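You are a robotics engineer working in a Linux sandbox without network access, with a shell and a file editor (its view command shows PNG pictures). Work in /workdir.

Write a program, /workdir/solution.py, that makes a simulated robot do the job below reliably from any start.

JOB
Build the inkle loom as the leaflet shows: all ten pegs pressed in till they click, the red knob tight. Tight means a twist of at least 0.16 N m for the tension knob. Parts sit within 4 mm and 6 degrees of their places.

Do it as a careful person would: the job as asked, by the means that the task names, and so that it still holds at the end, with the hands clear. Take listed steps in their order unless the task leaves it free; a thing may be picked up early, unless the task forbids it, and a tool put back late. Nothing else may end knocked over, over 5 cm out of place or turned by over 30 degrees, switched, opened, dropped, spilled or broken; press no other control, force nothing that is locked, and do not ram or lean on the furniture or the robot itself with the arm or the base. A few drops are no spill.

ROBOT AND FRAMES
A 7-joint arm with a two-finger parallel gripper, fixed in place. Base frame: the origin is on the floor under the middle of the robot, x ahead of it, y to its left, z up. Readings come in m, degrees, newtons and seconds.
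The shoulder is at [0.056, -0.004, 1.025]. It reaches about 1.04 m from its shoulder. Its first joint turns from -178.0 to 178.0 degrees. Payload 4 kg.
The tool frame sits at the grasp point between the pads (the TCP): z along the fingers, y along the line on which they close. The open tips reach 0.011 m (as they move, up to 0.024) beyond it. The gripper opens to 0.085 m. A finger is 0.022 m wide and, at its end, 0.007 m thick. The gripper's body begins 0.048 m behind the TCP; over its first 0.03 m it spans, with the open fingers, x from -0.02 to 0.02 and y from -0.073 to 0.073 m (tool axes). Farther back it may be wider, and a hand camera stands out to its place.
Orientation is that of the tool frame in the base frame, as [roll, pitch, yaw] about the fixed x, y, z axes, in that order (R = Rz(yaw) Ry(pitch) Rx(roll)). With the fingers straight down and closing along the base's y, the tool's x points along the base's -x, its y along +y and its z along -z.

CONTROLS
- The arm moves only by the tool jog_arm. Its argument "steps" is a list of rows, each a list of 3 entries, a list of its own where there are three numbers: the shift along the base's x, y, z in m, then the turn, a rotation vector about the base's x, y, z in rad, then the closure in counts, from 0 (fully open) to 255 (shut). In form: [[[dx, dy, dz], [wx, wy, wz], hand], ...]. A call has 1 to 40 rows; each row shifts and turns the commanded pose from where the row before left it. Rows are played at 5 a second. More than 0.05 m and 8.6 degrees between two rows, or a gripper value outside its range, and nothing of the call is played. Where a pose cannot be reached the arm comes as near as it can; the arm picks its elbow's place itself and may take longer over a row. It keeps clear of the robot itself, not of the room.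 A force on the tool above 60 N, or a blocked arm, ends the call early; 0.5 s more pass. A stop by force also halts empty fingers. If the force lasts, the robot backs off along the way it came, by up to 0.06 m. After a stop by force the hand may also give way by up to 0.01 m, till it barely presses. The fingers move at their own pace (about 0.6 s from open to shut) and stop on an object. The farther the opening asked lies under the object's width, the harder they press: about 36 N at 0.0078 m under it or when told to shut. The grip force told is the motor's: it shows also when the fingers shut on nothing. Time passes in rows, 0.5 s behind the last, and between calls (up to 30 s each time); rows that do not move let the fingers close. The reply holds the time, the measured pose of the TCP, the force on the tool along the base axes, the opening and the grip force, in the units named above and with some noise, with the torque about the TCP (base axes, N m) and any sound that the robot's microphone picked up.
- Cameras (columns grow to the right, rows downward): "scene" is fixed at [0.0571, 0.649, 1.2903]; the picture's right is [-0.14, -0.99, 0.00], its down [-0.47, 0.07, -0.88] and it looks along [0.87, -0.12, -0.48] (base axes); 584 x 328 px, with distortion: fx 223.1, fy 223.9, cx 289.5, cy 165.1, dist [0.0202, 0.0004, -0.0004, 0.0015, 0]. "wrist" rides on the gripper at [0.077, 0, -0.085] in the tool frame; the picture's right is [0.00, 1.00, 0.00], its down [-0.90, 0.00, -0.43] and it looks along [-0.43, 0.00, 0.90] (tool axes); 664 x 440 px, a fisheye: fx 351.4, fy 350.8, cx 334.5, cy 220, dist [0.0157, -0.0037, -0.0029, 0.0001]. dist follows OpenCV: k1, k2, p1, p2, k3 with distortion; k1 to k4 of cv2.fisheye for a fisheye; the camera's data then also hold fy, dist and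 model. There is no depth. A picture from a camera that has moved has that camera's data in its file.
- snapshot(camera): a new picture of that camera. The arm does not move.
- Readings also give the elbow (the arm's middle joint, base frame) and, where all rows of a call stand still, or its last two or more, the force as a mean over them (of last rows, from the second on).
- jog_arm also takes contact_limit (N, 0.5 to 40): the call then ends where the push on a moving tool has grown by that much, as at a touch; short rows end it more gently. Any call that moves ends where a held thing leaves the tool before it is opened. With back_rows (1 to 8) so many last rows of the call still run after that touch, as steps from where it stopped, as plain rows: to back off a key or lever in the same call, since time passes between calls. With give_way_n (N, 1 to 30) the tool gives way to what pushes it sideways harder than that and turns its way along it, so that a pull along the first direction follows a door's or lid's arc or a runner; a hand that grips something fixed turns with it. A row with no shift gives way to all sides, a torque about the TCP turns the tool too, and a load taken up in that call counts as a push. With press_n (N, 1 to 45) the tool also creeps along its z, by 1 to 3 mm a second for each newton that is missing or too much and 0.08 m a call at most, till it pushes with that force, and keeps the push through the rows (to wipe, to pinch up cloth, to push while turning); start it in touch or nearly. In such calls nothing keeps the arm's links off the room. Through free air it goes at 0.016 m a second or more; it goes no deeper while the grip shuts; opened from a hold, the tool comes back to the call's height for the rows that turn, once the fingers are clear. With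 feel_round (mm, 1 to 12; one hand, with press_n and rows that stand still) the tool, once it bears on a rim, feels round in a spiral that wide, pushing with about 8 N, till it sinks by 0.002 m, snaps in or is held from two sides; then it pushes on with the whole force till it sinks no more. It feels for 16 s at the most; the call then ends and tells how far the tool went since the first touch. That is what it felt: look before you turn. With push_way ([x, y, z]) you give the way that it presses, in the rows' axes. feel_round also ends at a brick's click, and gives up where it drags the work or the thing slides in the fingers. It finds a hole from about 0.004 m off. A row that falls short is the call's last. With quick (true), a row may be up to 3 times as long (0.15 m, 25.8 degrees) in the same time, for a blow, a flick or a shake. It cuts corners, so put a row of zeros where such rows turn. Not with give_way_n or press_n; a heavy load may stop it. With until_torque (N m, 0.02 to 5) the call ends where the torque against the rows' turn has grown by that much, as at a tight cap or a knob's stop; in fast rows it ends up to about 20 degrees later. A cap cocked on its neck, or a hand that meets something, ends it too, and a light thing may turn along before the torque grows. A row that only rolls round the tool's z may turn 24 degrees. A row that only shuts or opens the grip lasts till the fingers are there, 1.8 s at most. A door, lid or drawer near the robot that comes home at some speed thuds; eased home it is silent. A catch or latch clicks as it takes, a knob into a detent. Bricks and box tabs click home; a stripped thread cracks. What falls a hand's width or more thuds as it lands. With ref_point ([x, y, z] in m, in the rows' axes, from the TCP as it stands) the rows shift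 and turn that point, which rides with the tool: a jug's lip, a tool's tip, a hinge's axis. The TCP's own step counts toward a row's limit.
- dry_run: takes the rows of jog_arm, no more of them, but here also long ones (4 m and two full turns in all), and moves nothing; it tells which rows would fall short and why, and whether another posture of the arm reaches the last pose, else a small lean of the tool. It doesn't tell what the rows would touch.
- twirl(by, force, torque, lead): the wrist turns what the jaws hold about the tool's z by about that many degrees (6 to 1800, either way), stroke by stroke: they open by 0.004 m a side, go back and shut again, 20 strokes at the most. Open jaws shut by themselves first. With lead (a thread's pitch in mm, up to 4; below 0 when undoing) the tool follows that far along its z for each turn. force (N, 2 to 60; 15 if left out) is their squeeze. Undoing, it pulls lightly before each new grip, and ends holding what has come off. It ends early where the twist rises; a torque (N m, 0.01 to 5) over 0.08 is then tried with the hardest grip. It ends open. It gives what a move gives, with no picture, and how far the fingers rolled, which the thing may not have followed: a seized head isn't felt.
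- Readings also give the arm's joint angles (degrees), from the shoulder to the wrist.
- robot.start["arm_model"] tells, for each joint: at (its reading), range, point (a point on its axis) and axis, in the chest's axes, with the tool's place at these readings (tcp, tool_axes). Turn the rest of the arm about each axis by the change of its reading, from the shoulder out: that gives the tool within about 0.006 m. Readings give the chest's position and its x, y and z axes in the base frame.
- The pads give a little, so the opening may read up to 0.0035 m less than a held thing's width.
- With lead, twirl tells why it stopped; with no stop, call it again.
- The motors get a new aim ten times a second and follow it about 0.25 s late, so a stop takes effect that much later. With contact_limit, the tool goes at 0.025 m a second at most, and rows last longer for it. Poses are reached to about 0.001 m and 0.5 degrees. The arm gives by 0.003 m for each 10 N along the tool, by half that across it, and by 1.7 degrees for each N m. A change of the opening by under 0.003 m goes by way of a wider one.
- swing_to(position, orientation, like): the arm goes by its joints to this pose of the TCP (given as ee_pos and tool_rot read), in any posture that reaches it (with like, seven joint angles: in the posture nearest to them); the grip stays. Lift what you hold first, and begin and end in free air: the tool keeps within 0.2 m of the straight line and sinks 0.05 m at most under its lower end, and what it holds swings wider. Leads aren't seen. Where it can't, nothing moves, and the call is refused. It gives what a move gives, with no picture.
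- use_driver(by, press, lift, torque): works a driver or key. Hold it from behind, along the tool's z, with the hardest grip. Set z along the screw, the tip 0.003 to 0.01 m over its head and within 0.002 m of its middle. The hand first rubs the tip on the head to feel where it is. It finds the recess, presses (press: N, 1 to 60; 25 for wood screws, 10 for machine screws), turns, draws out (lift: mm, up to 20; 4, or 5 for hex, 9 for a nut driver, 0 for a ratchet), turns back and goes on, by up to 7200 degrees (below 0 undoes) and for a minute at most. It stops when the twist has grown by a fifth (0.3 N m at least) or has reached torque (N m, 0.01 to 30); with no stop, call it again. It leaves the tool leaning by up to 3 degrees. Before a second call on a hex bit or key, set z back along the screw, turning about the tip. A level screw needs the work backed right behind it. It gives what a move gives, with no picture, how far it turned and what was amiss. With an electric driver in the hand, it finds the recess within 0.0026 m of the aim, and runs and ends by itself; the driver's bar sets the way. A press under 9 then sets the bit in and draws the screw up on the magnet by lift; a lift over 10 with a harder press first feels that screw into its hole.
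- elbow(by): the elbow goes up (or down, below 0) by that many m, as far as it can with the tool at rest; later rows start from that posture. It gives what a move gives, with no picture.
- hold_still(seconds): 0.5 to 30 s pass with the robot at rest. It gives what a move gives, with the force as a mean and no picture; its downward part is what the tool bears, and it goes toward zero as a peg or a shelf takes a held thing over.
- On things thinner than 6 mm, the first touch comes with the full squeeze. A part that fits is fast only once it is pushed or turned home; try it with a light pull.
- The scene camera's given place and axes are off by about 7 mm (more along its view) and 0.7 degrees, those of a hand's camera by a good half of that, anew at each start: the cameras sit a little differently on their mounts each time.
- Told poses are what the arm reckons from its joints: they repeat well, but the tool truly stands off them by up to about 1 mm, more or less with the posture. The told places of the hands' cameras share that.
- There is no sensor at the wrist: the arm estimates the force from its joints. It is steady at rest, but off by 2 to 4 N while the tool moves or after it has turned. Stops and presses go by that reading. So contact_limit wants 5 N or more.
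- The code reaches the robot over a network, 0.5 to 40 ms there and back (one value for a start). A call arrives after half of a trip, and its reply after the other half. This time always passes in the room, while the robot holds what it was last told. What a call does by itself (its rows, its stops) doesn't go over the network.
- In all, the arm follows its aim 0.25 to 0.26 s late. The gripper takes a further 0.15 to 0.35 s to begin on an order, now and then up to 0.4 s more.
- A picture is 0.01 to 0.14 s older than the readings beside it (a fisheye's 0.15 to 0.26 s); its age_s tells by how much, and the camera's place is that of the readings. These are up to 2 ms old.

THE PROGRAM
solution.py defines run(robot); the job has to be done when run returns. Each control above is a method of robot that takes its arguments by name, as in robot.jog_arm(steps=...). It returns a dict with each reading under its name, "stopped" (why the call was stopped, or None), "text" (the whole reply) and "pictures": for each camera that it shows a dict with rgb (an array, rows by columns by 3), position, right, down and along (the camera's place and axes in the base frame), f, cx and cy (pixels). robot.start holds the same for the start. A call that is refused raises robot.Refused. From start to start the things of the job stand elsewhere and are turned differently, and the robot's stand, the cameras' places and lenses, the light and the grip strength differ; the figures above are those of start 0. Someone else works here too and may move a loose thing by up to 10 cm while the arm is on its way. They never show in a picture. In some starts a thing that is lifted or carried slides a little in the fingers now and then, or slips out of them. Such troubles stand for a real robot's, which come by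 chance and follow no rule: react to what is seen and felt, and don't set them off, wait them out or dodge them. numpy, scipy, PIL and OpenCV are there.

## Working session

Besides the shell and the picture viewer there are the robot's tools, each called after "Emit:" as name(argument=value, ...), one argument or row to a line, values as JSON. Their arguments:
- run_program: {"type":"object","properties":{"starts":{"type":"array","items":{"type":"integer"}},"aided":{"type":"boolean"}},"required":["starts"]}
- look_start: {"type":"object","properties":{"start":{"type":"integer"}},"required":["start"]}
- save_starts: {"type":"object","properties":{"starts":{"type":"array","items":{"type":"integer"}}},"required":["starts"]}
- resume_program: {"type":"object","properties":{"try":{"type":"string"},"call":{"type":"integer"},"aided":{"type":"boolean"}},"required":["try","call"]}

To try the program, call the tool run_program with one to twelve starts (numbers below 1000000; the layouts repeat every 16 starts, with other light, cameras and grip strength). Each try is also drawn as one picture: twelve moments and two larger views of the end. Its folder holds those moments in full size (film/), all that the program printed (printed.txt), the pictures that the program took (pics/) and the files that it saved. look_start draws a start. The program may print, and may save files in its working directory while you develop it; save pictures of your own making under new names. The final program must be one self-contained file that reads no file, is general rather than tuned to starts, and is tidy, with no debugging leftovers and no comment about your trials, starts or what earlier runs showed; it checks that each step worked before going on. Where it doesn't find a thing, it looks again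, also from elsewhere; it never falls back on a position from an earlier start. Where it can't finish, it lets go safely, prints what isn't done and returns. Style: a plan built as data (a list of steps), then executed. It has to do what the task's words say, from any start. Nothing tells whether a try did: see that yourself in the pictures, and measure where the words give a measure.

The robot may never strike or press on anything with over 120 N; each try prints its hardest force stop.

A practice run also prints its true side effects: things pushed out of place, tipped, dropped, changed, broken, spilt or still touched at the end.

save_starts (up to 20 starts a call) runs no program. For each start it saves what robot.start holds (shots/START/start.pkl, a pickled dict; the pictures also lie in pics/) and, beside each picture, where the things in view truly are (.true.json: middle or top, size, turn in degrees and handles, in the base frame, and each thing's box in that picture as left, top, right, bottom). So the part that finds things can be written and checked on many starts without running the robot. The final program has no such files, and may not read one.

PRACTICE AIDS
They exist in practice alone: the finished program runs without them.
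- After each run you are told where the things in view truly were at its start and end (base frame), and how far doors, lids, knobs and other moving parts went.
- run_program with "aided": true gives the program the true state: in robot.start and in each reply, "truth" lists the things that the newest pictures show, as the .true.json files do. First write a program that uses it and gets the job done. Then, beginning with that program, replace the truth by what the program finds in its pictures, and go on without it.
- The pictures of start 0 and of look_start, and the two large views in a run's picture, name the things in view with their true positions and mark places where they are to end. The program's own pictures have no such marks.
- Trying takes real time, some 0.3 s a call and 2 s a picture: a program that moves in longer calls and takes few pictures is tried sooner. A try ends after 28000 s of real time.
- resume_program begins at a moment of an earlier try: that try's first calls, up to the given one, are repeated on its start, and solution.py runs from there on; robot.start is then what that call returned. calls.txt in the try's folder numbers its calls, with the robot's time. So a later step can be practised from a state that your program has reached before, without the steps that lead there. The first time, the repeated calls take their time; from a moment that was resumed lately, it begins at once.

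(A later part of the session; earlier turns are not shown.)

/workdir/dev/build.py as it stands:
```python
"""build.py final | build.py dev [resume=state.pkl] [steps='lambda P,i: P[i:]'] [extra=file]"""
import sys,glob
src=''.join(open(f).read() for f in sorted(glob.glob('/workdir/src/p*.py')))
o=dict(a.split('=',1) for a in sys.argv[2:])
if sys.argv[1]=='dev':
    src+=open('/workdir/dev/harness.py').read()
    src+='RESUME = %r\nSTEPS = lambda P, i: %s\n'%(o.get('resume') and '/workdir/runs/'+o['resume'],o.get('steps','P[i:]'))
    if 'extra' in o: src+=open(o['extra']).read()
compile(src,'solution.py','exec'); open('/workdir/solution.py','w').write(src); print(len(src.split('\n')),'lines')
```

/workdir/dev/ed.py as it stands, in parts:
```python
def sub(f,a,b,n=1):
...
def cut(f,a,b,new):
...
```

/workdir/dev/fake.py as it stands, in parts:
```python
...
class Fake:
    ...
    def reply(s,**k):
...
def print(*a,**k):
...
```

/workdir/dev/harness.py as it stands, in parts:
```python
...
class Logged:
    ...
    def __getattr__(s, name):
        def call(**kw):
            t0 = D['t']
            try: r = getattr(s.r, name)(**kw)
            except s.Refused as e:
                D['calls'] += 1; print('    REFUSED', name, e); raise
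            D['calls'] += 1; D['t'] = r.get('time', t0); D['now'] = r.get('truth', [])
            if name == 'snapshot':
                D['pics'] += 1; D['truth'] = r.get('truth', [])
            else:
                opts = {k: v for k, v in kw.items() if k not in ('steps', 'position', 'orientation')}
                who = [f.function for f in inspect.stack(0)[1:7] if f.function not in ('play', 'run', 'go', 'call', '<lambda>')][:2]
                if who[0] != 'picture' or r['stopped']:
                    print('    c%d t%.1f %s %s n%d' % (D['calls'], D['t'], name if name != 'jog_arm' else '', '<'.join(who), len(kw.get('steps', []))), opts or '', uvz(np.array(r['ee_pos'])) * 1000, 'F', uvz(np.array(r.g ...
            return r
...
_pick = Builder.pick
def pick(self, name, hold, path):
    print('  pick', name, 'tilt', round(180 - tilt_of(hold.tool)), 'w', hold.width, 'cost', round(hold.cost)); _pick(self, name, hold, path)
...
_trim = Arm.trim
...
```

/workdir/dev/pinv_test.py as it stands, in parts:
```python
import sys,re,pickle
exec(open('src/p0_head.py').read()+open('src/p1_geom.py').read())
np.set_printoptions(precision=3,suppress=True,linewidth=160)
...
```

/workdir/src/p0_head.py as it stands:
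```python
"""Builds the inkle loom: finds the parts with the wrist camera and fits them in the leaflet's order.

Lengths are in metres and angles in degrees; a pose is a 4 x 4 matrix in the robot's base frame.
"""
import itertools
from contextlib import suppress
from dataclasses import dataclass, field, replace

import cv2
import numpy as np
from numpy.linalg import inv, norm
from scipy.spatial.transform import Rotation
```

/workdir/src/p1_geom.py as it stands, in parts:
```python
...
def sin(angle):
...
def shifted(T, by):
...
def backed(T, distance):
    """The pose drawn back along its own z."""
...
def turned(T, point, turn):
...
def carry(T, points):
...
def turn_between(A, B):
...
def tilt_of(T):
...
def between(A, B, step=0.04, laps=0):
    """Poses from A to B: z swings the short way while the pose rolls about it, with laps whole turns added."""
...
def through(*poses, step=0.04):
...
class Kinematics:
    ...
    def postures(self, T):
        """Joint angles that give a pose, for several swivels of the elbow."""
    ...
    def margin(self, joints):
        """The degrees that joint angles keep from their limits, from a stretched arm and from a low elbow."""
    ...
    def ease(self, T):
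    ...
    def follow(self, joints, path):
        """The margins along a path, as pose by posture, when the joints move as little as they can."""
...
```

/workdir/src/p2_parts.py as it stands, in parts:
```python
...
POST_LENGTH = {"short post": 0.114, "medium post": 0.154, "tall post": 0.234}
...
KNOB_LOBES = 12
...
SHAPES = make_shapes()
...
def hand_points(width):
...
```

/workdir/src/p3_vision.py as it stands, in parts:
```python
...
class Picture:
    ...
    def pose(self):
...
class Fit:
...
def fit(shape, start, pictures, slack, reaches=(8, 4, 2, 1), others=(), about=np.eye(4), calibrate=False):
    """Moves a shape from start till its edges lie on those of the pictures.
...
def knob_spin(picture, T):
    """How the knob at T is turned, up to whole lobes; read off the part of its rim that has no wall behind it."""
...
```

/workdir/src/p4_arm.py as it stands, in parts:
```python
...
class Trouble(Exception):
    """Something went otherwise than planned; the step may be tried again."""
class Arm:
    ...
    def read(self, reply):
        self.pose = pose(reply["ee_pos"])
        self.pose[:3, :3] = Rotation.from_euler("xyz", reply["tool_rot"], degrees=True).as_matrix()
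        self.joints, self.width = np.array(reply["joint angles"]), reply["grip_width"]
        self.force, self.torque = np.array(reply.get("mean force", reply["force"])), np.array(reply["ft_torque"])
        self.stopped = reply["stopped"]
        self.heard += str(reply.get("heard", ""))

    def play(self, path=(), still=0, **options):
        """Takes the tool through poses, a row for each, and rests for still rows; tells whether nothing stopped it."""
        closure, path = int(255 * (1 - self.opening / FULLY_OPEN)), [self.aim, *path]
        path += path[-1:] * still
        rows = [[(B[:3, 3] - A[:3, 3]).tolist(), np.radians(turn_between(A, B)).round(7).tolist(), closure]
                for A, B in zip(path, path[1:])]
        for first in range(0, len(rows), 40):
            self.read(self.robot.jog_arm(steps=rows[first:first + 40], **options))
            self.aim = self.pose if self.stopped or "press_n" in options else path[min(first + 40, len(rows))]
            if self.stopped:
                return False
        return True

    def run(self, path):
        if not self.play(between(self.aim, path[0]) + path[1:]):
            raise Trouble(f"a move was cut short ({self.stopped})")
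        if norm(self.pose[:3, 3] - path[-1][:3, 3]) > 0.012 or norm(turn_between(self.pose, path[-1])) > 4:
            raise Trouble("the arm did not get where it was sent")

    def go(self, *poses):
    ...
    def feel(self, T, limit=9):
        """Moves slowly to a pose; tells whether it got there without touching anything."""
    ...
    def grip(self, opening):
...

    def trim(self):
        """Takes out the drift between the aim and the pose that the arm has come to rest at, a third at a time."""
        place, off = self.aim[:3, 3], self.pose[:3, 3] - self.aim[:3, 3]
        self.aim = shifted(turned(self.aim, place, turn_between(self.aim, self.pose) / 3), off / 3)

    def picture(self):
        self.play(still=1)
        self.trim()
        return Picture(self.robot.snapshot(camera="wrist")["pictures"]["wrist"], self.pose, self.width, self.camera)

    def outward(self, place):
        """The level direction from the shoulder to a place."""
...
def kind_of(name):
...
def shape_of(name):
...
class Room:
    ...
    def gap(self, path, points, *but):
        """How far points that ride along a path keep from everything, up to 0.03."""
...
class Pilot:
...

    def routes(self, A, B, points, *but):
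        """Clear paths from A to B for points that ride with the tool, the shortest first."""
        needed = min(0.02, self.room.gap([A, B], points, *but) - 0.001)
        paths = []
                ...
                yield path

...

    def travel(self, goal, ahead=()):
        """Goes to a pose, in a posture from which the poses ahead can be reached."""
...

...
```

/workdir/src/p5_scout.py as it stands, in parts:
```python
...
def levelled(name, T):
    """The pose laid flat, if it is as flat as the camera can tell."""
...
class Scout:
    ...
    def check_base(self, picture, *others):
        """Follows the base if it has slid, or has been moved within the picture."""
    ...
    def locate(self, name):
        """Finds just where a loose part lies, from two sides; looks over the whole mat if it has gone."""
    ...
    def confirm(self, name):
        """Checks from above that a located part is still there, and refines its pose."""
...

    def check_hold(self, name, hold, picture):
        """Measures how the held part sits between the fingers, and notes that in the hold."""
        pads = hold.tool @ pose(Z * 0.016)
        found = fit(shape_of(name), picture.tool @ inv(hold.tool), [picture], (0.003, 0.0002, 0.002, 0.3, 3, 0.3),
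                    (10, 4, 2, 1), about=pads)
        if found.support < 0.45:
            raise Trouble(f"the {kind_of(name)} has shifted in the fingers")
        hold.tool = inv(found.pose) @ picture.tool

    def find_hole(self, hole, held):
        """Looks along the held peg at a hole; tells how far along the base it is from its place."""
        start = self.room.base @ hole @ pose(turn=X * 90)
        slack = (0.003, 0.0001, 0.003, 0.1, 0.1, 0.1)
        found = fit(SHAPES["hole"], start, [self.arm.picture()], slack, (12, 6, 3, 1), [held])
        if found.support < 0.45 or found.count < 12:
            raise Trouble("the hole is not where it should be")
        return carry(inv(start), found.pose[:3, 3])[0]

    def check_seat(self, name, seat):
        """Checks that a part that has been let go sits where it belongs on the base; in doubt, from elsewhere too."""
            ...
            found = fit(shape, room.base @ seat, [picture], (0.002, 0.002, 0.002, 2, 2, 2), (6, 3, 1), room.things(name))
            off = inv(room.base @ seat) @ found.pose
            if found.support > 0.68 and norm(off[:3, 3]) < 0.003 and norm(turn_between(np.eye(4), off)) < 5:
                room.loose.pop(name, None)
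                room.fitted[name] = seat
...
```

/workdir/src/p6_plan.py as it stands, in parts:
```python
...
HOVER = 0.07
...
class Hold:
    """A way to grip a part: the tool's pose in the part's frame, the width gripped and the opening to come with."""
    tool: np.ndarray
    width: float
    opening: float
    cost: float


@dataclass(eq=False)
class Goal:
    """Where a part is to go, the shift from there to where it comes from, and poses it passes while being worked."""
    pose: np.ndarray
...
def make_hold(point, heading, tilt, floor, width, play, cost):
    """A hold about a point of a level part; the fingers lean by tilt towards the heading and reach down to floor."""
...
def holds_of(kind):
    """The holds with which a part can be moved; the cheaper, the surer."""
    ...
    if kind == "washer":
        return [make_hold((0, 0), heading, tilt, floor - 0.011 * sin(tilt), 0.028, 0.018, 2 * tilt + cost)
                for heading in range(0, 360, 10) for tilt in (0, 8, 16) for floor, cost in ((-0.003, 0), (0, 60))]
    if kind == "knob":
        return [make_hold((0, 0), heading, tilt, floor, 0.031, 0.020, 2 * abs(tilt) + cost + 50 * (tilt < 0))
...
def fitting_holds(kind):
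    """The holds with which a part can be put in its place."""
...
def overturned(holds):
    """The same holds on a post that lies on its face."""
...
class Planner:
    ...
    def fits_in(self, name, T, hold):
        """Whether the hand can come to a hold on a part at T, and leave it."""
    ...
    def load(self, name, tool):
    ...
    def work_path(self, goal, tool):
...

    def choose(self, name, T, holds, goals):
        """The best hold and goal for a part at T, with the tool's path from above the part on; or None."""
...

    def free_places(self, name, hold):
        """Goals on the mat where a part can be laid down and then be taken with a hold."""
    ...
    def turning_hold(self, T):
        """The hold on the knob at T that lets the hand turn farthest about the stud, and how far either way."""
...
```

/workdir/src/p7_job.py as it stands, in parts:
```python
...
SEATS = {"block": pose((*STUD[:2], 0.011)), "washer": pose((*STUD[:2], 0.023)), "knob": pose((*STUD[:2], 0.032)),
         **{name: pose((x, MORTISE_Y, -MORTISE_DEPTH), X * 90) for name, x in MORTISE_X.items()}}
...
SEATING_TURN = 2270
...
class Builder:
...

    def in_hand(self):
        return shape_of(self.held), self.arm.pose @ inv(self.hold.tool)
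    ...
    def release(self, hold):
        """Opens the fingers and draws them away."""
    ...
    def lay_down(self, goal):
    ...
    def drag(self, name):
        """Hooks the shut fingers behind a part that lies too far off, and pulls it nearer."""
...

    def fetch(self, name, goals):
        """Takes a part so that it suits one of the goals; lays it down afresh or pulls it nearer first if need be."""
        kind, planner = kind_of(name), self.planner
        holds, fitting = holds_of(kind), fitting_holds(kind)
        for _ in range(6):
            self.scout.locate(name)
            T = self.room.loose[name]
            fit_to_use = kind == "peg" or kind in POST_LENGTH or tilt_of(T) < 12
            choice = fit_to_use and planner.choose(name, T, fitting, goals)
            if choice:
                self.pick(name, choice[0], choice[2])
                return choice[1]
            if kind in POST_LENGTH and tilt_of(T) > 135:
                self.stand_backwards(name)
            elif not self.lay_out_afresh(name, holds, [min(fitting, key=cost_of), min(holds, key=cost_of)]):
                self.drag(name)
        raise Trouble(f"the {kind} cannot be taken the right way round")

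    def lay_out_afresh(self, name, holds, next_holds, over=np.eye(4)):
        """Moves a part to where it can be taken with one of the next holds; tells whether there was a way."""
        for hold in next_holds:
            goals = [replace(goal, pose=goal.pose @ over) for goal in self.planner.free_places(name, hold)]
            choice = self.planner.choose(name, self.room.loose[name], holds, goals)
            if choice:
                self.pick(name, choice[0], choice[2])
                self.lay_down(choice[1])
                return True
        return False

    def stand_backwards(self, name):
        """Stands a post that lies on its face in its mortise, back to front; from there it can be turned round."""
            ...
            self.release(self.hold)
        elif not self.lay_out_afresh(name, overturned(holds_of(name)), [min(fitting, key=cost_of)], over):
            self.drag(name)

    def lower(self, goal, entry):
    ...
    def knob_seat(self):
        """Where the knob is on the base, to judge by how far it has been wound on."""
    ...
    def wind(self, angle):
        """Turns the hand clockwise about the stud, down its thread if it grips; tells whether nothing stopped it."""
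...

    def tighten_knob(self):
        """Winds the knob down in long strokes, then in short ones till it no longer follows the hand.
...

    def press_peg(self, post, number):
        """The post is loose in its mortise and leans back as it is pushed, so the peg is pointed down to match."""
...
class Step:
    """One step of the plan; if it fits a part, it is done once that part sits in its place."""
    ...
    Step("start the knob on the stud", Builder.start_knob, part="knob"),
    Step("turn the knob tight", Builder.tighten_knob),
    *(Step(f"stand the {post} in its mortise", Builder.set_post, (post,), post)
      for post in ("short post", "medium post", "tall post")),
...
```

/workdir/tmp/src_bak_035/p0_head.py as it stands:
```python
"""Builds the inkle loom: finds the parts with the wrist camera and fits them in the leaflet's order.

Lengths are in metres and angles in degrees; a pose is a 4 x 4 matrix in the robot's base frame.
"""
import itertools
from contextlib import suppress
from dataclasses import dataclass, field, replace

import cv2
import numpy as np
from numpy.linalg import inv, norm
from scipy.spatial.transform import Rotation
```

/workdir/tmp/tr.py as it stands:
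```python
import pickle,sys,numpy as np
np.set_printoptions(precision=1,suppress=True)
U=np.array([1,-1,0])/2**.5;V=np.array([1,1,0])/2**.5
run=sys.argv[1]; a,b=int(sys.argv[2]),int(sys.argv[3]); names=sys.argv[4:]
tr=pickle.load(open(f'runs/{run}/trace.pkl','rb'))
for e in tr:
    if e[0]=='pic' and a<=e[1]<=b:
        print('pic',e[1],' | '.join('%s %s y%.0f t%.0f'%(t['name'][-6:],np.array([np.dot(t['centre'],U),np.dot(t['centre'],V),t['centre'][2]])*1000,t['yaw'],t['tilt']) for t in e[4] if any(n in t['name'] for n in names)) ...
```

```bash
cd /workdir; cat dev/ed.py; cat > tmp/edit1.py <<'EOF'
exec(open('/workdir/dev/ed.py').read())
f='src/p4_arm.py'
sub(f,'''        self.stopped = reply["stopped"]
''','''        self.stopped = reply["stopped"] or "out of reach" in reply.get("text", "") and "out of reach"
''')
sub(f,'''        rows = [[(B[:3, 3] - A[:3, 3]).tolist(), np.radians(turn_between(A, B)).round(7).tolist(), closure]
                for A, B in zip(path, path[1:])]
''','''        shifts = np.diff(np.round([T[:3, 3] for T in path], 4), axis=0).round(4).tolist()
        rows = [[shift, np.radians(turn_between(A, B)).round(7).tolist(), closure]
                for shift, A, B in zip(shifts, path, path[1:])]
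''')
sub(f,'''        if norm(self.pose[:3, 3] - path[-1][:3, 3]) > 0.012 or norm(turn_between(self.pose, path[-1])) > 4:
            raise''','''        if norm(self.pose[:3, 3] - path[-1][:3, 3]) > 0.025 or norm(turn_between(self.pose, path[-1])) > 6:
            self.aim = self.pose
            raise''')
cut(f,'    def trim(self):','    def picture(self):','''    def trim(self, most=np.inf):
        """Takes out a third of the drift between the aim and the pose at rest, or more, to leave so much at most."""
        place, off = self.aim[:3, 3], self.pose[:3, 3] - self.aim[:3, 3]
        share = max(1 / 3, 1 - most / (norm(off) + 1e-9))
        self.aim = shifted(turned(self.aim, place, turn_between(self.aim, self.pose) * share), off * share)

''')
sub(f,'''        self.trim()
        return Picture''','''        self.trim(0.001)
        return Picture''')
cut(f,'    def routes(self','    def travel(','''    def routes(self, A, B, points, laps, *but):
        """Up to five clear paths from A to B for points that ride with the tool, the shortest first."""
        needed = min(0.02, self.room.gap([A, B], points, *but) - 0.001)
        paths = [between(A, B, laps=laps)]
        for rise, pull in itertools.product((0.01, 0.06, 0.12, 0.2), (0, 0.1)):
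            height = max(A[2, 3], B[2, 3]) + rise
            first, last = (shifted(T, Z * (height - T[2, 3]) - pull * self.arm.outward(T[:3, 3])) for T in (A, B))
            paths.append(between(A, first) + between(first, last, laps=laps) + between(last, B))
        paths = (path for path in sorted(paths, key=len) if self.kinematics.ease(path[len(path) // 2]) > -20)
        return itertools.islice((path for path in paths if self.room.gap(path, points, *but) > needed), 5)

    def try_route(self, goal, ahead, points, wanted):
        """Follows the first route that leaves the joints the wanted margin, if there is one."""
        now = self.kinematics.margin(self.arm.joints)
        for path in heapq.merge(*(self.routes(self.arm.aim, goal, points, laps) for laps in (0, 1, -1)), key=len):
            margins = self.kinematics.follow(self.arm.joints, path + ahead)[:, 0]
            if margins.min() > min(4, wanted, now - 1) and margins[len(path) - 1:].min() > wanted:
                self.arm.run(path)
                return True
        return False

''')
sub('src/p0_head.py','import itertools\n','import functools\nimport heapq\nimport itertools\n')

f='src/p6_plan.py'
cut(f,'    def choose(self','    def free_places(','''    def choose(self, name, T, holds, goals, welcome=lambda goal: True):
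        """The best hold and goal for a part at T, with the tool's path from above the part on; or None.

        The wrist goes the long way round only if it must.
        """
        holds = [hold for hold in holds if self.fits_in(name, T, hold)]

        def cost(pair):
            hold, goal = pair
            turns = norm(turn_between(self.arm.pose, T @ hold.tool)) + norm(turn_between(T, goal.pose))
            return hold.cost + goal.cost + turns / 15

        def within_reach(hold, goal):
            tools = [place @ hold.tool for place in [shifted(goal.pose, goal.lead)] + goal.work]
            return min(map(self.kinematics.ease, tools)) > 7 and self.fits_in(name, goal.pose, hold) and welcome(goal)

        tried = []
        for hold, goal in sorted(itertools.product(holds, goals), key=cost):
            if len(tried) < 30 and sum(hold is other for other, _ in tried) < 3 and within_reach(hold, goal):
                tried.append((hold, goal))
                if path := self.carry_path(name, T, hold, goal, 0):
                    return hold, goal, path
        for (hold, goal), laps in itertools.product(tried[:10], (1, -1)):
            if path := self.carry_path(name, T, hold, goal, laps):
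                return hold, goal, path
        return None

    def carry_path(self, name, T, hold, goal, laps):
        """A path from above a part at T to its goal that some posture of the arm can follow; or None."""
        grasp, work = T @ hold.tool, self.work_path(goal, hold.tool)
        hover, lifted = backed(grasp, HOVER), shifted(grasp, Z * 0.06)
        points = np.vstack([hand_points(hold.width), self.load(name, hold.tool)])
        for route in self.pilot.routes(lifted, shifted(goal.pose, goal.lead) @ hold.tool, points, laps, name):
            path = through(hover, grasp, lifted) + route + work
            if self.kinematics.follow(self.kinematics.postures(hover), path).min(0).max() > 6:
                return path
        return None

''')

f='src/p5_scout.py'
cut(f,'    def check_hold(','    def find_hole(','''    def check_hold(self, name, hold, picture):
        """Measures how the held part sits between the fingers, where it may have slid, and notes that in the hold."""
        pads = hold.tool @ pose(Z * 0.016)

        def refit(x=0, z=0, turn=0):
            start = picture.tool @ pose((x, 0, z + 0.016), Y * turn) @ inv(pads)
            return fit(shape_of(name), start, [picture], (0.003, 0.001, 0.002, 0.5, 3, 0.5), (10, 4, 2, 1), about=pads)

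        found = refit()
        if found.support < 0.65:
            slides = itertools.product((0, 0.005, -0.005), (0, 0.004, 0.008), (0, 9, -9, 18, -18))
            slid = max(itertools.starmap(refit, slides), key=Fit.merit)
            found = slid if slid.support > found.support + 0.15 else found
        if found.support < 0.5 or abs(picture.width - hold.width) > 0.004:
            raise Trouble(f"the {kind_of(name)} has shifted in the fingers")
        hold.tool = inv(found.pose) @ picture.tool

''')
sub(f,'def check_seat(self, name, seat):','def check_seat(self, name, seat, play=0.003):')
sub(f,'''            off = inv(room.base @ seat) @ found.pose
            if found.support > 0.68 and norm(off[:3, 3]) < 0.003 and norm(turn_between(np.eye(4), off)) < 5:
''','''            T = inv(room.base) @ found.pose
            off = max(norm((T - seat)[:3, 3] / (play, play, 0.003)), norm(turn_between(seat, T)) / (1600 * play))
            if found.support > 0.68 and off < 1:
''')
EOF
python3 tmp/edit1.py; python3 - <<'EOF'
import pickle
d=pickle.load(open('/workdir/shots/0/start.pkl','rb')); print(d.keys())
EOF
```

```text
def sub(f,a,b,n=1):
    f='/workdir/'+f; s=open(f).read(); assert s.count(a)>=1,(f,a); open(f,'w').write(s.replace(a,b) if n==0 else s.replace(a,b,n))
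def cut(f,a,b,new):
    f='/workdir/'+f; s=open(f).read(); i=s.index(a); j=s.index(b,i) if b else len(s); open(f,'w').write(s[:i]+new+s[j:])
dict_keys(['stopped', 'text', 'time', 'ee_pos', 'tool_rot', 'force', 'ft_torque', 'grip_width', 'gripper_force', 'joint angles', 'elbow', 'chest position', 'chest axes', 'pictures', 'arm_model'])
```

```bash
cd /workdir; cat runs/0[23]*/log.txt | awk '/^  pick /{k=$2; if(k=="peg")k="peg"; for(i=1;i<=NF;i++) if($i=="w") W=$(i+1)} /grip<pick/{for(i=1;i<=NF;i++) if($i ~ /^w[0-9]/) print k, W, $i}' | sort | uniq -c | awk '{k=$2" "$3; a[k]=a[k]" "$4"x"$1} END{for(k in a) print k":"a[k]}'; cat runs/0[23]*/log.txt | grep "grip<tighten" | awk '{for(i=1;i<=NF;i++) if($i ~ /^w[0-9]/) print int(substr($i,2)+0.5)}' | sort -n | uniq -c | tr '\n' ' '
```

```text
medium 0.04: w40.0x29 w40.1x4 w40.2x4
tall 0.04: w40.0x34 w40.1x4 w40.2x3
peg 0.014: w14.3x31 w14.4x87 w14.5x29 w14.8x10 w14.9x4 w15.0x1
block 0.034: w0.0x2 w33.8x1 w33.9x7 w34.0x9 w34.1x4
knob 0.031: w0.0x1 w30.8x2 w31.0x1 w31.1x2 w31.2x1 w31.3x3 w31.6x3 w31.9x6 w32.0x4 w32.4x2 w32.5x2
block 0.066: w65.9x2 w66.0x2
washer 0.028: w0.0x4 w25.8x1 w25.9x2 w26.0x15 w26.1x2
short 0.04: w40.0x24 w40.1x5 w40.2x4
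     95 31     182 32     209 51      68 52 
```

```bash
cd /workdir; cat > tmp/edit2.py <<'EOF'
exec(open('/workdir/dev/ed.py').read())
f='src/p7_job.py'
cut(f,'    def pick(self','    def in_hand(','''    def reach(self, grasp):
        self.arm.go(backed(grasp, 0.022))
        self.arm.feel(grasp)

    def pick(self, name, hold, path):
        arm, room = self.arm, self.room
        arm.opening = hold.opening
        self.pilot.travel(backed(room.loose[name] @ hold.tool, HOVER), path)
        self.scout.confirm(name)
        grasp = room.loose[name] @ hold.tool
        self.reach(grasp)
        short = carry(inv(grasp), arm.pose[:3, 3])
        if norm(short) < 0.003:
            if hold.pinch:
                arm.play(still=5, press_n=6)
                arm.opening = 0
                arm.play(still=6, press_n=6)
            arm.grip(0)
        if abs(arm.width - hold.width) > 0.003:
            self.release(hold)
            self.scout.views = []
            raise Trouble(f"the fingers did not get round the {kind_of(name)}")
        del room.loose[name]
        self.held, self.hold = name, replace(hold, tool=hold.tool @ pose(short * (1, 0, 1)))
        self.pilot.load = self.planner.load(name, self.hold.tool)
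        arm.go(shifted(grasp, Z * 0.06))

''')
cut(f,'    def fetch(self','    def stand_backwards(','''    def fetch(self, name, goals):
        """Takes a part so that it suits one of the goals; lays it down afresh or pulls it nearer first if need be."""
        kind, planner = kind_of(name), self.planner
        holds, fitting = holds_of(kind), fitting_holds(kind)
        usable = functools.cache(lambda place: planner.choose(name, place.pose, fitting, goals))
        for _ in range(6):
            self.scout.locate(name)
            T = self.room.loose[name]
            fit_to_use = kind == "peg" or kind in POST_LENGTH or tilt_of(T) < 12
            choice = fit_to_use and planner.choose(name, T, fitting, goals)
            if choice:
                self.pick(name, choice[0], choice[2])
                return choice[1]
            if kind in POST_LENGTH and tilt_of(T) > 135:
                self.stand_backwards(name)
            elif not (self.relay(name, holds, planner.free_places(name, min(fitting, key=cost_of)), usable)
                      or self.relay(name, holds, planner.free_places(name, min(holds, key=cost_of)))):
                self.drag(name)
        raise Trouble(f"the {kind} cannot be taken the right way round")

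    def relay(self, name, holds, places, *welcome):
        """Moves a part to one of some places; tells whether there was a way."""
        choice = self.planner.choose(name, self.room.loose[name], holds, places, *welcome)
        if choice:
            self.pick(name, choice[0], choice[2])
            self.lay_down(choice[1])
        return bool(choice)

''')
sub(f,'''        elif not self.lay_out_afresh(name, overturned(holds_of(name)), [min(fitting, key=cost_of)], over):
            self.drag(name)
''','''            return
        places = self.planner.free_places(name, min(fitting, key=cost_of))
        if not self.relay(name, overturned(holds_of(name)), [replace(at, pose=at.pose @ over) for at in places]):
            self.drag(name)
''')
cut(f,'    def tighten_knob(self','    def press_peg(','''    def reach_for_knob(self):
        """Brings the open fingers round the knob on the stud; gives the hold and how far it can turn either way."""
        T = self.room.base @ self.knob_seat()
        hold, sweep = self.planner.turning_hold(T)
        turns = [T @ pose(turn=Z * angle) @ hold.tool for angle in np.r_[0:sweep:8, sweep:-sweep - 1:-8]]
        self.arm.opening, hover = hold.opening, backed(turns[0], HOVER)
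        self.pilot.travel(hover, between(hover, turns[0]) + turns)
        self.scout.check_seat("knob", self.knob_seat())
        self.reach(self.room.base @ self.knob_seat() @ hold.tool)
        return hold, sweep

    def wind_back(self, hold, angle):
        """Turns the open hand back to an angle and looks; tells how the knob stands against the turns given it."""
        room = self.room
        self.wind(turn_between(room.base @ hold.tool, self.arm.aim)[2] - angle)
        picture = self.arm.picture()
        self.scout.check_base(picture)
        knob = fit(SHAPES["knob"], room.base @ self.knob_seat(), [picture], (0.002, 0.002, 0.0005, 0.1, 0.1, 0.1))
        self.arm.go(room.base @ self.knob_seat() @ pose(turn=Z * angle) @ hold.tool)
        return knob_spin(picture, knob.pose) + self.wound

    def stroke(self, hold, angle):
        self.arm.grip(0)
        if abs(self.arm.width - hold.width) > 0.003:
            self.release(hold)
            raise Trouble("the fingers did not get round the knob")
        self.wind(angle)
        self.arm.grip(hold.opening)

    def wind_knob_down(self):
        """Stops a turn short of the washer."""
        hold, sweep = self.reach_for_knob()
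        while self.wound < SEATING_TURN - 360:
            self.wind_back(hold, sweep)
            self.stroke(hold, min(2 * sweep, SEATING_TURN - 290 - self.wound))
        self.release(hold)

    def line_block_up(self):
        """Till the knob is tight the block can slide and turn; if it has, the fingers shut on its ends to centre it."""
        with suppress(Trouble):
            return self.scout.check_seat("block", SEATS["block"], 0.002)
        T = self.room.base @ SEATS["block"]
        holds = [hold for hold in holds_of("block") if hold.width > 0.05 and self.planner.fits_in("block", T, hold)]
        if holds:
            hold = min(holds, key=lambda hold: hold.cost + norm(turn_between(self.arm.pose, T @ hold.tool)) / 15)
            self.arm.opening, hover = hold.opening, backed(T @ hold.tool, HOVER)
            self.pilot.travel(hover, between(hover, T @ hold.tool))
            self.scout.check_base(self.arm.picture())
            self.reach(self.room.base @ SEATS["block"] @ hold.tool)
            self.arm.grip(0)
            self.release(hold)
        self.scout.check_seat("block", SEATS["block"])

    def tighten_knob(self):
        """Winds the knob home, and on in short strokes till it no longer follows the hand.

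        The fully squeezed pads slip on it, or take the whole base along, only at a twist well over the one asked.
        """
        hold, sweep = self.reach_for_knob()
        stalls, spin, lobe, most = 0, None, 360 / KNOB_LOBES, max(self.wound, SEATING_TURN) + 540
        while self.wound < most:
            half = lobe / 4 if stalls else np.clip((SEATING_TURN - 30 - self.wound) / 2, lobe / 4, sweep)
            base_before, spin_before, spin = self.room.base, spin, self.wind_back(hold, half)
            if spin_before is not None:
                slip = abs((spin - spin_before + lobe / 2) % lobe - lobe / 2)
                dragged = turn_between(base_before, self.room.base)[2] < -4
                stalls = stalls + 2 if dragged else (stalls + 1) * (slip > lobe / 4)
                print("stroke", round(self.wound), "slip", round(slip, 1), "stalls", stalls, self.arm.torque.round(2))
            if stalls >= 2:
                self.release(hold)
                return self.scout.check_seat("knob", SEATS["knob"])
            self.stroke(hold, lobe / 2 if stalls else 2 * half)
        self.release(hold)
        raise Trouble("the knob does not come tight")

''')
sub(f,'''    Step("turn the knob tight", Builder.tighten_knob),
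''','''    Step("wind the knob down", Builder.wind_knob_down),
    Step("line the block up", Builder.line_block_up),
    Step("turn the knob tight", Builder.tighten_knob),
''')
f='src/p6_plan.py'
sub(f,'''    """A way to grip a part: the tool's pose in the part's frame, the width gripped and the opening to come with."""
    tool: np.ndarray
    width: float
    opening: float
    cost: float
''','''    """A way to grip a part: the tool's pose in the part's frame, the width gripped and the opening to come with.

    To pinch up something thin, the fingertips are pressed on to what it lies on.
    """
    tool: np.ndarray
    width: float
    opening: float
    cost: float
    pinch: bool = False
''')
sub(f,'''        return [make_hold((0, 0), heading, tilt, floor - 0.011 * sin(tilt), 0.028, 0.018, 2 * tilt + cost)
                for heading in range(0, 360, 10) for tilt in (0, 8, 16) for floor, cost in ((-0.003, 0), (0, 60))]
''','''        return ([make_hold((0, 0), heading, tilt, -0.003 - 0.011 * sin(tilt), 0.028, 0.018, 2 * tilt)
                 for heading in range(0, 360, 10) for tilt in (0, 8, 16)]
                + [replace(make_hold((0, 0), heading, 0, 0.0005, 0.028, 0.010, 60), pinch=True)
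                   for heading in range(0, 360, 10)])
''')
EOF
python3 tmp/edit2.py; grep -n "lay_out_afresh" -r src dev tmp/*.py | head; ls runs/035_start87/*.pkl; cat tmp/x_drop.py tmp/x_drop_peg.py; sed -n '/^def run(robot)/,$p' dev/harness.py | head -14
```

```text
tmp/edit2.py:60:sub(f,'''        elif not self.lay_out_afresh(name, overturned(holds_of(name)), [min(fitting, key=cost_of)], over):
runs/035_start87/state_0.pkl
runs/035_start87/state_154.pkl
runs/035_start87/state_36.pkl
runs/035_start87/state_60.pkl
runs/035_start87/trace.pkl
import random
_rng=random.Random(); _armed={}
_bring=Builder.bring; _armrun=Arm.run
def bring(self,goal):
    key=D['step']
    if key not in _armed and goal.lead[2]!=0.05 or (key not in _armed and self.held=='block'):
        _rng.seed(str((key,SEED,self.room.mat[0,3].round(3)))); _armed[key]=_rng.random()<CHANCE(key)
    try: _bring(self,goal)
    finally:
        if key in _armed: _armed[key]=False
def armrun(self,path):
    if not _armed.get(D.get('step')): return _armrun(self,path)
    k=_rng.randint(1,len(path)); full=between(self.aim,path[0])+path[1:]
    if k>2 and not self.play(full[:k-2]): raise Trouble("real stop")
    self.opening=min(0.085,self.width+0.008); self.play(full[max(k-2,0):k+1],still=2); self.opening=0; self.play(still=5)
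    r=self.robot.snapshot(camera='scene'); b=D['builder']; c=self.pose[:3,3]
    print('DROP',b.held,'row',k,'of',len(path),'from',carry(inv(b.room.base),c)*1000,self.heard[-8:],[(carry(inv(b.room.base),t['centre'])*1000,round(t['yaw']+45),t['tilt']) for t in r['truth'] if t['name']==_TN.get(kind_of(b.held),b.held) and (kind_of(b.held)!='peg' or abs(t['yaw']+45)>2 or not any(abs(t['centre'][2]-z)<0.002 for z in (0.763,0.813,0.853,0.893,0.933,0.973)))])
    raise Trouble('forced drop')
Builder.bring=bring; Arm.run=armrun
_attempt2=attempt
def attempt(builder,step,refusal):
    ok=_attempt2(builder,step,refusal)
    if not ok: print('FAILED STEP',step.words)
    return ok or 'peg' in step.words or 'mortise' in step.words
SEED=1; CHANCE=lambda k: 1 if k<8 else 0.6
import random
_rng=random.Random(); _armed={}
_bring=Builder.bring; _armrun=Arm.run
def bring(self,goal):
    key=D['step']
    if key not in _armed and goal.lead[2]!=0.05 or (key not in _armed and self.held=='block'):
        _rng.seed(str((key,SEED,self.room.mat[0,3].round(3)))); _armed[key]=_rng.random()<CHANCE(key)
    try: _bring(self,goal)
    finally:
        if key in _armed: _armed[key]=False
def armrun(self,path):
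    if not _armed.get(D.get('step')): return _armrun(self,path)
    k=_rng.randint(1,len(path)); full=between(self.aim,path[0])+path[1:]
    if k>2: self.play(full[:k-2])
    self.opening=min(0.085,self.width+0.008); self.play(full[max(k-2,0):k+1],still=2); self.opening=0; self.play(still=5)
    r=self.robot.snapshot(camera='scene'); b=D['builder']; c=self.pose[:3,3]
    print('DROP',b.held,'row',k,'of',len(path),'from',carry(inv(b.room.base),c)*1000,self.heard[-8:],[(carry(inv(b.room.base),t['centre'])*1000,round(t['yaw']+45),t['tilt']) for t in r['truth'] if t['name']==_TN.get(kind_of(b.held),b.held) and (kind_of(b.held)!='peg' or abs(t['yaw']+45)>2 or not any(abs(t['centre'][2]-z)<0.002 for z in (0.763,0.813,0.853,0.893,0.933,0.973)))])
    raise Trouble('forced drop')
Builder.bring=bring; Arm.run=armrun
_attempt2=attempt
def attempt(builder,step,refusal):
    ok=_attempt2(builder,step,refusal)
    if not ok: print('FAILED STEP',step.words)
    return ok or 'peg' in step.words or 'mortise' in step.words
SEED=1; CHANCE=lambda k: 1 if k<8 else 0.6
CHANCE=lambda k: k>=8
def run(robot):
    global PLAN
    r = Logged(robot); D['start'] = robot.start
    if RESUME:
        st = pickle.load(open(RESUME, 'rb')); D['start'] = st['start']; D['calls'] = int(RESUME.split('_')[-1][:-4])
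        r.start = st['start']; _init = Builder.__init__
        def init(self, rb):
            _init(self, rb); _load(self, st); self.arm.aim = st.get('aim', self.arm.aim); self.arm.play(still=1); self.arm.aim = st.get('aim', self.arm.pose)
        Builder.__init__ = init
    PLAN = STEPS(FULL_PLAN, st['step'] if RESUME else 0)
    try: _run(r)
    except Exception: traceback.print_exc(file=sys.stdout)
    finally:
        print('END t', D['t'], 'calls', D['calls'], 'pics', D['pics'], 'cpu %.0f' % time.process_time())
```

```bash
cd /workdir; cat > dev/restate.py <<'EOF'
"""restate.py run/state_A.pkl CALL [step]: the same beliefs, for resuming at another call with an empty hand"""
import pickle,sys,os
p='/workdir/runs/'+sys.argv[1]; st=pickle.load(open(p,'rb')); st.pop('aim'); st['held']=None
if len(sys.argv)>3: st['step']=int(sys.argv[3])
pickle.dump(st,open(os.path.dirname(p)+'/state_%s.pkl'%sys.argv[2],'wb'))
EOF
python3 dev/restate.py 035_start87/state_60.pkl 100
python3 - <<'EOF'
exec(open('/workdir/dev/ed.py').read())
sub('src/p7_job.py','''        short = carry(inv(grasp), arm.pose[:3, 3])
        if norm(short) < 0.003:
''','''        if norm((arm.pose - grasp)[:3, 3]) < 0.003:
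''')
sub('src/p7_job.py','''        self.held, self.hold = name, replace(hold, tool=hold.tool @ pose(short * (1, 0, 1)))
''','''        off = carry(inv(grasp), arm.pose[:3, 3]) * (1, 0, 1)
        self.held, self.hold = name, replace(hold, tool=hold.tool @ pose(off))
''')
sub('dev/harness.py',"""'SHORT ' + r['text'].split('out of reach')[1][:200] if 'out of reach' in r['text'] else '')""","""'SHORT ' + r['text'].split('out of reach')[1][:200] if 'out of reach' in r['text'] else '', repr(r['text'][:400]) if 'press_n' in kw else '')""")
sub('dev/harness.py',"""def trim(self):
    _trim(self)""","""def trim(self, *a):
    _trim(self, *a)""")
EOF
cat > tmp/x_nudge.py <<'EOF'
def nudge(self):
    T=self.room.base @ SEATS['block'] @ pose((0.0055,0,0),Z*7)
    hold=min((h for h in holds_of('block') if h.width>0.05 and self.planner.fits_in('block',T,h)),key=lambda h:h.cost+norm(turn_between(self.arm.pose,T@h.tool))/15)
    self.arm.opening=hold.opening; hover=backed(T@hold.tool,HOVER); self.pilot.travel(hover,between(hover,T@hold.tool)); self.arm.picture(); self.reach(T@hold.tool); self.arm.grip(0); self.release(hold)
NUDGE=Step('nudge',nudge)
EOF
python3 dev/build.py dev resume=035_start87/state_100.pkl steps='P[2:5]+[NUDGE]+P[5:7]' extra=tmp/x_nudge.py
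```

```text
1804 lines
```

Emit:
resume_program(
  try="035_start87",
  call=100,
  aided=true,
)

```text
start 87: the program ran to its end; ended at 258 s after 96 calls; force stops 0; side effects: none; picture: runs/036_start87/film.png
truly, at the start (base frame, m): short post middle [0.719, 0.026, 0.758], turned -45.0 degrees; tall post middle [0.864, -0.034, 0.758], turned -45.0 degrees; medium post middle [0.784, -0.01, 0.758], turned -45.0 degrees; tension block middle [0.442, 0.237, 0.762], turned 73.0 degrees; brass washer middle [0.534, 0.166, 0.76], turned -45.0 degrees; warp peg middle [0.258, 0.457, 0.763], turned -45.0 degrees; warp peg middle [0.288, 0.427, 0.763], turned -45.0 degrees; warp peg middle [0.318, 0.397, 0.763], turned -45.0 degrees; warp peg middle [0.347, 0.367, 0.763], turned -45.0 degrees; warp peg middle [0.377, 0.338, 0.763], turned -45.0 degrees; warp peg middle [0.35, 0.548, 0.763], turned -45.0 degrees; warp peg middle [0.38, 0.519, 0.763], turned -45.0 degrees; warp peg middle [0.41, 0.489, 0.763], turned -45.0 degrees; warp peg middle [0.439, 0.459, 0.763], turned -45.0 degrees; warp peg middle [0.469, 0.43, 0.763], turned -45.0 degrees; tension knob middle [0.511, 0.084, 0.754], turned 110.0 degrees
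truly, at the end (base frame, m): short post middle [0.719, 0.026, 0.758], turned -45.0 degrees; tall post middle [0.864, -0.034, 0.758], turned -45.0 degrees; medium post middle [0.784, -0.01, 0.758], turned -45.0 degrees; tension block middle [0.658, 0.24, 0.796], turned -45.0 degrees; brass washer middle [0.532, 0.241, 0.752], turned -32.0 degrees; warp peg middle [0.258, 0.457, 0.763], turned -45.0 degrees; warp peg middle [0.288, 0.427, 0.763], turned -45.0 degrees; warp peg middle [0.318, 0.397, 0.763], turned -45.0 degrees; warp peg middle [0.347, 0.367, 0.763], turned -45.0 degrees; warp peg middle [0.377, 0.338, 0.763], turned -45.0 degrees; warp peg middle [0.35, 0.548, 0.763], turned -45.0 degrees; warp peg middle [0.38, 0.519, 0.763], turned -45.0 degrees; warp peg middle [0.41, 0.489, 0.763], turned -45.0 degrees; warp peg middle [0.439, 0.459, 0.763], turned -45.0 degrees; warp peg middle [0.469, 0.43, 0.763], turned -45.0 degrees; tension knob middle [0.511, 0.084, 0.754], turned 109.0 degrees
TROUBLE c117 p3 the fingers did not get round the washer
TROUBLE c136 p7 the fingers did not get round the washer
TROUBLE c155 p11 the fingers did not get round the washer
TROUBLE c174 p15 the fingers did not get round the washer
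TROUBLE c193 p19 the fingers did not get round the washer
Not done: put the washer on the stud; start the knob on the stud; wind the knob down; nudge; line the block up; turn the knob tight
END t 257.5 calls 196 pics 20 cpu 8
```

```bash
cd /workdir; grep -A10 "  pick washer" runs/036_start87/log.txt | grep -v "fit#\|pic " | cut -c1-520 | head -24; python3 tmp/tr.py 036_start87 1 20 washer | uniq -f2; grep -n "truth\|size" shots/0/pics/000_scene.true.json | head -0; python3 -c "
import json
for t in json.load(open('shots/0/pics/000_scene.true.json'))['things']:
    if 'washer' in t['name']: print(t)"
```

```text
  pick washer tilt 0 w 0.028 cost 60
    c108 t155.7  try_route<travel n4  [208.7 545.1 845.6] F [-1.3 -1.6 -0.4] w38.5 q [ 14  43 -21  85  18  55 -21]    
    c111 t157.5  reach<pick n2  [207.2 545.2 797.2] F [-1.5  0.6  1. ] w38.5 q [ 15  47 -20  87  19  49 -22]    
    c112 t159.2  feel<reach n6 {'contact_limit': 9} [207.3 545.3 775.3] F [-0.6 -1.5 -0.9] w38.5 q [ 16  49 -19  88  20  46 -22]    
    c113 t160.8  pick<pick n5 {'press_n': 6} [207.7 545.7 773.7] F [-1.3 -1.4  5.4] w38.5 q [ 16  49 -19  88  20  46 -22]    "time: 160.8\nee_pos: [0.5327, 0.239, 0.7737]\ntool_rot: [-179.9, -0.2, 20.3]\nforce: [-1.9, 0.0, 7.0]\nmean force: [-1.9, -0.13, 5.37]\nft_torque: [-0.04, 0.12, 0.07]\ngrip_width: 0.0385\ngripper_force: 0.8\njoint angles: [15.6, 49.4, -18.9, 88.0, 20.0, 45.7, -22.1]\nelbow: [0.3681, 0.0801, 1.3]\njoints allow a turn about the tool's z of: [210.0, -230.0]\nchest position: [-0.0001, 0.0001, 1.
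    c114 t163.1  pick<pick n6 {'press_n': 6} [208.4 547.1 776.7] F [0.8 1.1 5.9] w0.0 q [ 16  49 -19  88  20  46 -22]    "time: 163.1\nee_pos: [0.5342, 0.2395, 0.7767]\ntool_rot: [180.0, -0.4, 20.3]\nforce: [1.4, 0.3, 5.4]\nmean force: [1.37, 0.25, 5.9]\nft_torque: [0.1, 0.16, -0.03]\ngrip_width: 0.0\ngripper_force: 27.9\njoint angles: [15.7, 49.2, -18.8, 87.7, 20.0, 46.1, -22.0]\nelbow: [0.367, 0.0799, 1.3009]\njoints allow a turn about the tool's z of: [210.0, -230.0]\nchest position: [-0.0001, 0.0001, 1.0248]\nc
    c115 t163.8  grip<pick n1  [208.4 547.1 776.7] F [0.8 1.2 5.3] w0.0 q [ 16  49 -19  88  20  46 -22]    
    c116 t165.5  grip<release n1  [208.3 546.9 776.7] F [ 0.1 -0.8 -0.5] w38.1 q [ 16  49 -19  88  20  46 -22]    
--
  pick washer tilt 0 w 0.028 cost 60
    c127 t177.2  try_route<travel n4  [208.8 545.1 845.4] F [ 0.9 -0.5 -2.1] w38.5 q [ 12  44 -26  85  22  56 -24]    
    c130 t178.9  reach<pick n2  [208.7 545.  796.6] F [ 1.1 -1.2 -0.7] w38.5 q [ 13  48 -24  87  24  50 -25]    
    c131 t180.6  feel<reach n6 {'contact_limit': 9} [208.9 544.9 774.9] F [-1.3  0.7 -0.6] w38.5 q [ 13  50 -23  88  24  47 -25]    
    c132 t182.2  pick<pick n5 {'press_n': 6} [208.7 545.  773.4] F [-1.2 -0.7  5.2] w38.7 q [ 13  50 -23  88  24  47 -26]    "time: 182.2\nee_pos: [0.533, 0.2378, 0.7734]\ntool_rot: [-180.0, 0.0, 20.0]\nforce: [-1.8, 0.0, 5.9]\nmean force: [-1.33, 0.31, 5.18]\nft_torque: [-0.17, 0.07, 0.07]\ngrip_width: 0.0387\ngripper_force: 0.2\njoint angles: [13.2, 50.3, -23.0, 87.7, 24.3, 47.0, -25.5]\nelbow: [0.3749, 0.0678, 1.295]\njoints allow a turn about the tool's z of: [210.0, -230.0]\nchest position: [-0.0001, -0.0, 1.0
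    c133 t184.9  pick<pick n6 {'press_n': 6} [210.5 546.7 776.8] F [0.7 2.  6.3] w0.0 q [ 13  50 -23  88  24  47 -26]    "time: 184.9\nee_pos: [0.5354, 0.2377, 0.7768]\ntool_rot: [179.9, -0.4, 20.0]\nforce: [1.7, 0.7, 6.7]\nmean force: [1.94, 0.88, 6.26]\nft_torque: [-0.24, 0.05, -0.12]\ngrip_width: 0.0\ngripper_force: 27.8\njoint angles: [13.2, 50.0, -23.0, 87.6, 24.3, 47.0, -25.5]\nelbow: [0.3731, 0.0678, 1.297]\njoints allow a turn about the tool's z of: [210.0, -230.0]\nchest position: [-0.0001, 0.0001, 1.0248]
    c134 t185.6  grip<pick n1  [210.5 546.7 776.8] F [0.7 1.6 6.7] w0.0 q [ 13  50 -23  88  24  47 -26]    
    c135 t187.1  grip<release n1  [210.4 546.4 776.7] F [-0.7  0.8  1.3] w38.1 q [ 13  50 -23  88  24  47 -26]    
--
  pick washer tilt 0 w 0.028 cost 60
    c146 t198.7  try_route<travel n4  [205.7 546.8 845.1] F [-0.8  2.  -0.1] w38.5 q [ 12  44 -26  84  21  56 -23]    
    c149 t200.6  reach<pick n2  [206.5 546.8 797.1] F [-1.2  0.5  0.7] w38.5 q [ 13  48 -24  86  23  50 -24]    
    c150 t202.3  feel<reach n6 {'contact_limit': 9} [206.3 546.5 775.1] F [ 1.8 -0.4 -0.5] w38.5 q [ 14  50 -23  87  24  48 -25]    
    c151 t203.8  pick<pick n5 {'press_n': 6} [206.5 546.7 773.6] F [ 0.3 -2.2  5.1] w38.7 q [ 14  50 -23  87  24  47 -25]    "time: 203.8\nee_pos: [0.5326, 0.2406, 0.7736]\ntool_rot: [-180.0, 0.1, 20.2]\nforce: [-1.6, -1.9, 5.9]\nmean force: [-1.33, -1.82, 5.1]\nft_torque: [0.28, -0.01, 0.07]\ngrip_width: 0.0387\ngripper_force: 0.5\njoint angles: [13.8, 50.4, -22.6, 87.3, 23.7, 47.2, -25.2]\nelbow: [0.3751, 0.0709, 1.2949]\njoints allow a turn about the tool's z of: [210.0, -230.0]\nchest position: [-0.0001, -0.0, 
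    c152 t207.7  pick<pick n6 {'press_n': 6} [206.5 548.2 776.6] F [0.2 0.8 5.9] w0.0 q [ 14  50 -22  87  24  47 -25]    "time: 207.7\nee_pos: [0.5337, 0.2416, 0.7766]\ntool_rot: [179.7, -0.2, 20.2]\nforce: [1.2, 0.5, 5.1]\nmean force: [0.67, 0.45, 5.92]\nft_torque: [0.06, 0.25, -0.07]\ngrip_width: 0.0\ngripper_force: 28.3\njoint angles: [14.1, 50.0, -22.4, 87.2, 23.8, 47.4, -25.3]\nelbow: [0.3731, 0.0728, 1.2969]\njoints allow a turn about the tool's z of: [210.0, -230.0]\nchest position: [-0.0001, 0.0001, 1.0248]
pic 1 washer [207.2 545.2 752. ] y-31 t0
pic 4 washer [207.9 544.5 752. ] y-31 t0
pic 8 washer [205.8 546.6 752. ] y-32 t0
{'name': 'brass washer', 'centre': [0.605, 0.095, 0.76], 'size': [0.028, 0.028, 0.002], 'yaw': -45.0, 'tilt': 0, 'foot_top_z': [0.759, 0.761], 'box': [419, 212, 428, 217]}
```

```bash
cd /workdir; cat > tmp/x_pinch.py <<'EOF'
def pinch(self):
    arm,room=self.arm,self.room
    self.scout.locate('washer')
    for press,to,opening,tilt in [(20,0,0.034,0),(6,0.025,0.034,0),(15,0.024,0.034,0),(30,0,0.034,0),(0,0.026,0.034,0),(12,0.0265,0.032,0),(12,0.022,0.032,0),(12,0.024,0.034,8),(20,0,0.034,8)]:
        T=room.loose['washer']; T[2,3]=room.mat[2,3]+0.001
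        holds=[make_hold((0,0),h,tilt,0.0005,0.028,opening-0.028,0) for h in range(0,360,10)]
        hold=min(holds,key=lambda h:norm(turn_between(arm.pose,T@h.tool)))
        arm.opening=opening; self.pilot.travel(backed(T@hold.tool,HOVER))
        p=arm.picture(); room.loose['washer']=T=levelled('washer',fit(SHAPES['washer'],T,[p],(0.004,0.004,0.0002,0.1,0.1,1),(12,6,3,1)).pose)
        grasp=T@hold.tool; self.reach(grasp)
        if press: arm.play(still=6,press_n=press)
        else: arm.go(shifted(grasp,Z*-0.0025))
        z0=arm.pose[2,3]; arm.opening=to
        if press: arm.play(still=6,press_n=press)
        else: arm.play(still=6)
        w1,z1,g=arm.width,arm.pose[2,3],arm.force[2]
        arm.go(shifted(grasp,Z*0.012)); w2=arm.width; arm.grip(0); w3=arm.width
        p=arm.picture(); print('RESULT',press,to,opening,tilt,'z',round(z0*1000,1),round(z1*1000,1),'w',w1,w2,w3,[(t['centre'],t['tilt']) for t in p.truth if 'washer' in t['name']])
        arm.go(shifted(grasp,Z*0.002)); self.release(hold)
PINCH=Step('pinch',pinch)
EOF
sed -i "s/, repr(r\['text'\]\[:400\]) if 'press_n' in kw else '')/)/" dev/harness.py
python3 dev/build.py dev resume=035_start87/state_100.pkl steps='[PINCH]' extra=tmp/x_pinch.py
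```

```text
1819 lines
```

Emit:
resume_program(
  try="035_start87",
  call=100,
  aided=true,
)

```text
start 87: the program ran to its end; ended at 360 s after 184 calls; force stops 0; side effects: none; picture: runs/037_start87/film.png
truly, at the start (base frame, m): short post middle [0.719, 0.026, 0.758], turned -45.0 degrees; tall post middle [0.864, -0.034, 0.758], turned -45.0 degrees; medium post middle [0.784, -0.01, 0.758], turned -45.0 degrees; tension block middle [0.442, 0.237, 0.762], turned 73.0 degrees; brass washer middle [0.534, 0.166, 0.76], turned -45.0 degrees; warp peg middle [0.258, 0.457, 0.763], turned -45.0 degrees; warp peg middle [0.288, 0.427, 0.763], turned -45.0 degrees; warp peg middle [0.318, 0.397, 0.763], turned -45.0 degrees; warp peg middle [0.347, 0.367, 0.763], turned -45.0 degrees; warp peg middle [0.377, 0.338, 0.763], turned -45.0 degrees; warp peg middle [0.35, 0.548, 0.763], turned -45.0 degrees; warp peg middle [0.38, 0.519, 0.763], turned -45.0 degrees; warp peg middle [0.41, 0.489, 0.763], turned -45.0 degrees; warp peg middle [0.439, 0.459, 0.763], turned -45.0 degrees; warp peg middle [0.469, 0.43, 0.763], turned -45.0 degrees; tension knob middle [0.511, 0.084, 0.754], turned 110.0 degrees
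truly, at the end (base frame, m): short post middle [0.719, 0.027, 0.758], turned -45.0 degrees; tall post middle [0.864, -0.034, 0.758], turned -45.0 degrees; medium post middle [0.784, -0.01, 0.758], turned -45.0 degrees; tension block middle [0.658, 0.24, 0.796], turned -45.0 degrees; brass washer middle [0.536, 0.242, 0.752], turned -25.0 degrees; warp peg middle [0.258, 0.457, 0.763], turned -45.0 degrees; warp peg middle [0.288, 0.427, 0.763], turned -45.0 degrees; warp peg middle [0.318, 0.397, 0.763], turned -45.0 degrees; warp peg middle [0.348, 0.368, 0.763], turned -45.0 degrees; warp peg middle [0.377, 0.338, 0.763], turned -45.0 degrees; warp peg middle [0.35, 0.549, 0.763], turned -45.0 degrees; warp peg middle [0.38, 0.519, 0.763], turned -45.0 degrees; warp peg middle [0.41, 0.489, 0.763], turned -45.0 degrees; warp peg middle [0.44, 0.46, 0.763], turned -45.0 degrees; warp peg middle [0.469, 0.43, 0.763], turned -45.0 degrees; tension knob middle [0.511, 0.084, 0.754], turned 107.0 degrees
TROUBLE c143 p7 a move was cut short (stopped in row 1: the held thing left the tool; the commanded pose is now the measured one)
TROUBLE c188 p15 a move was cut short (stopped in row 1: the held thing left the tool; the commanded pose is now the measured one)
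TROUBLE c205 p19 a move was cut short (stopped in row 1: the held thing left the tool; the commanded pose is now the measured one)
TROUBLE c250 p27 a move was cut short (stopped in row 1: the held thing left the tool; the commanded pose is now the measured one)
TROUBLE c281 p33 a move was cut short (stopped in row 1: the held thing left the tool; the commanded pose is now the measured one)
Not done: pinch
END t 359.7 calls 284 pics 34 cpu 5
```

```bash
cd /workdir; grep RESULT runs/037_start87/log.txt
```

```text
RESULT 20 0 0.034 0 z 773.9 776.8 w 0.0 0.0 0.0 [([0.532, 0.239, 0.752], 0)]
RESULT 6 0.025 0.034 0 z 774.3 776.6 w 0.0244 0.0244 0.0 [([0.533, 0.239, 0.752], 0)]
RESULT 20 0 0.034 0 z 774.0 776.7 w 0.0 0.0 0.0 [([0.534, 0.241, 0.752], 0)]
RESULT 6 0.025 0.034 0 z 774.1 776.5 w 0.0253 0.0253 0.0 [([0.534, 0.24, 0.752], 0)]
RESULT 20 0 0.034 0 z 774.0 776.8 w 0.0 0.0 0.0 [([0.535, 0.241, 0.752], 0)]
RESULT 6 0.025 0.034 0 z 774.1 776.6 w 0.0244 0.0249 0.0 [([0.535, 0.24, 0.752], 0)]
RESULT 20 0 0.034 0 z 774.0 776.7 w 0.0 0.0 0.0 [([0.536, 0.242, 0.752], 0)]
```

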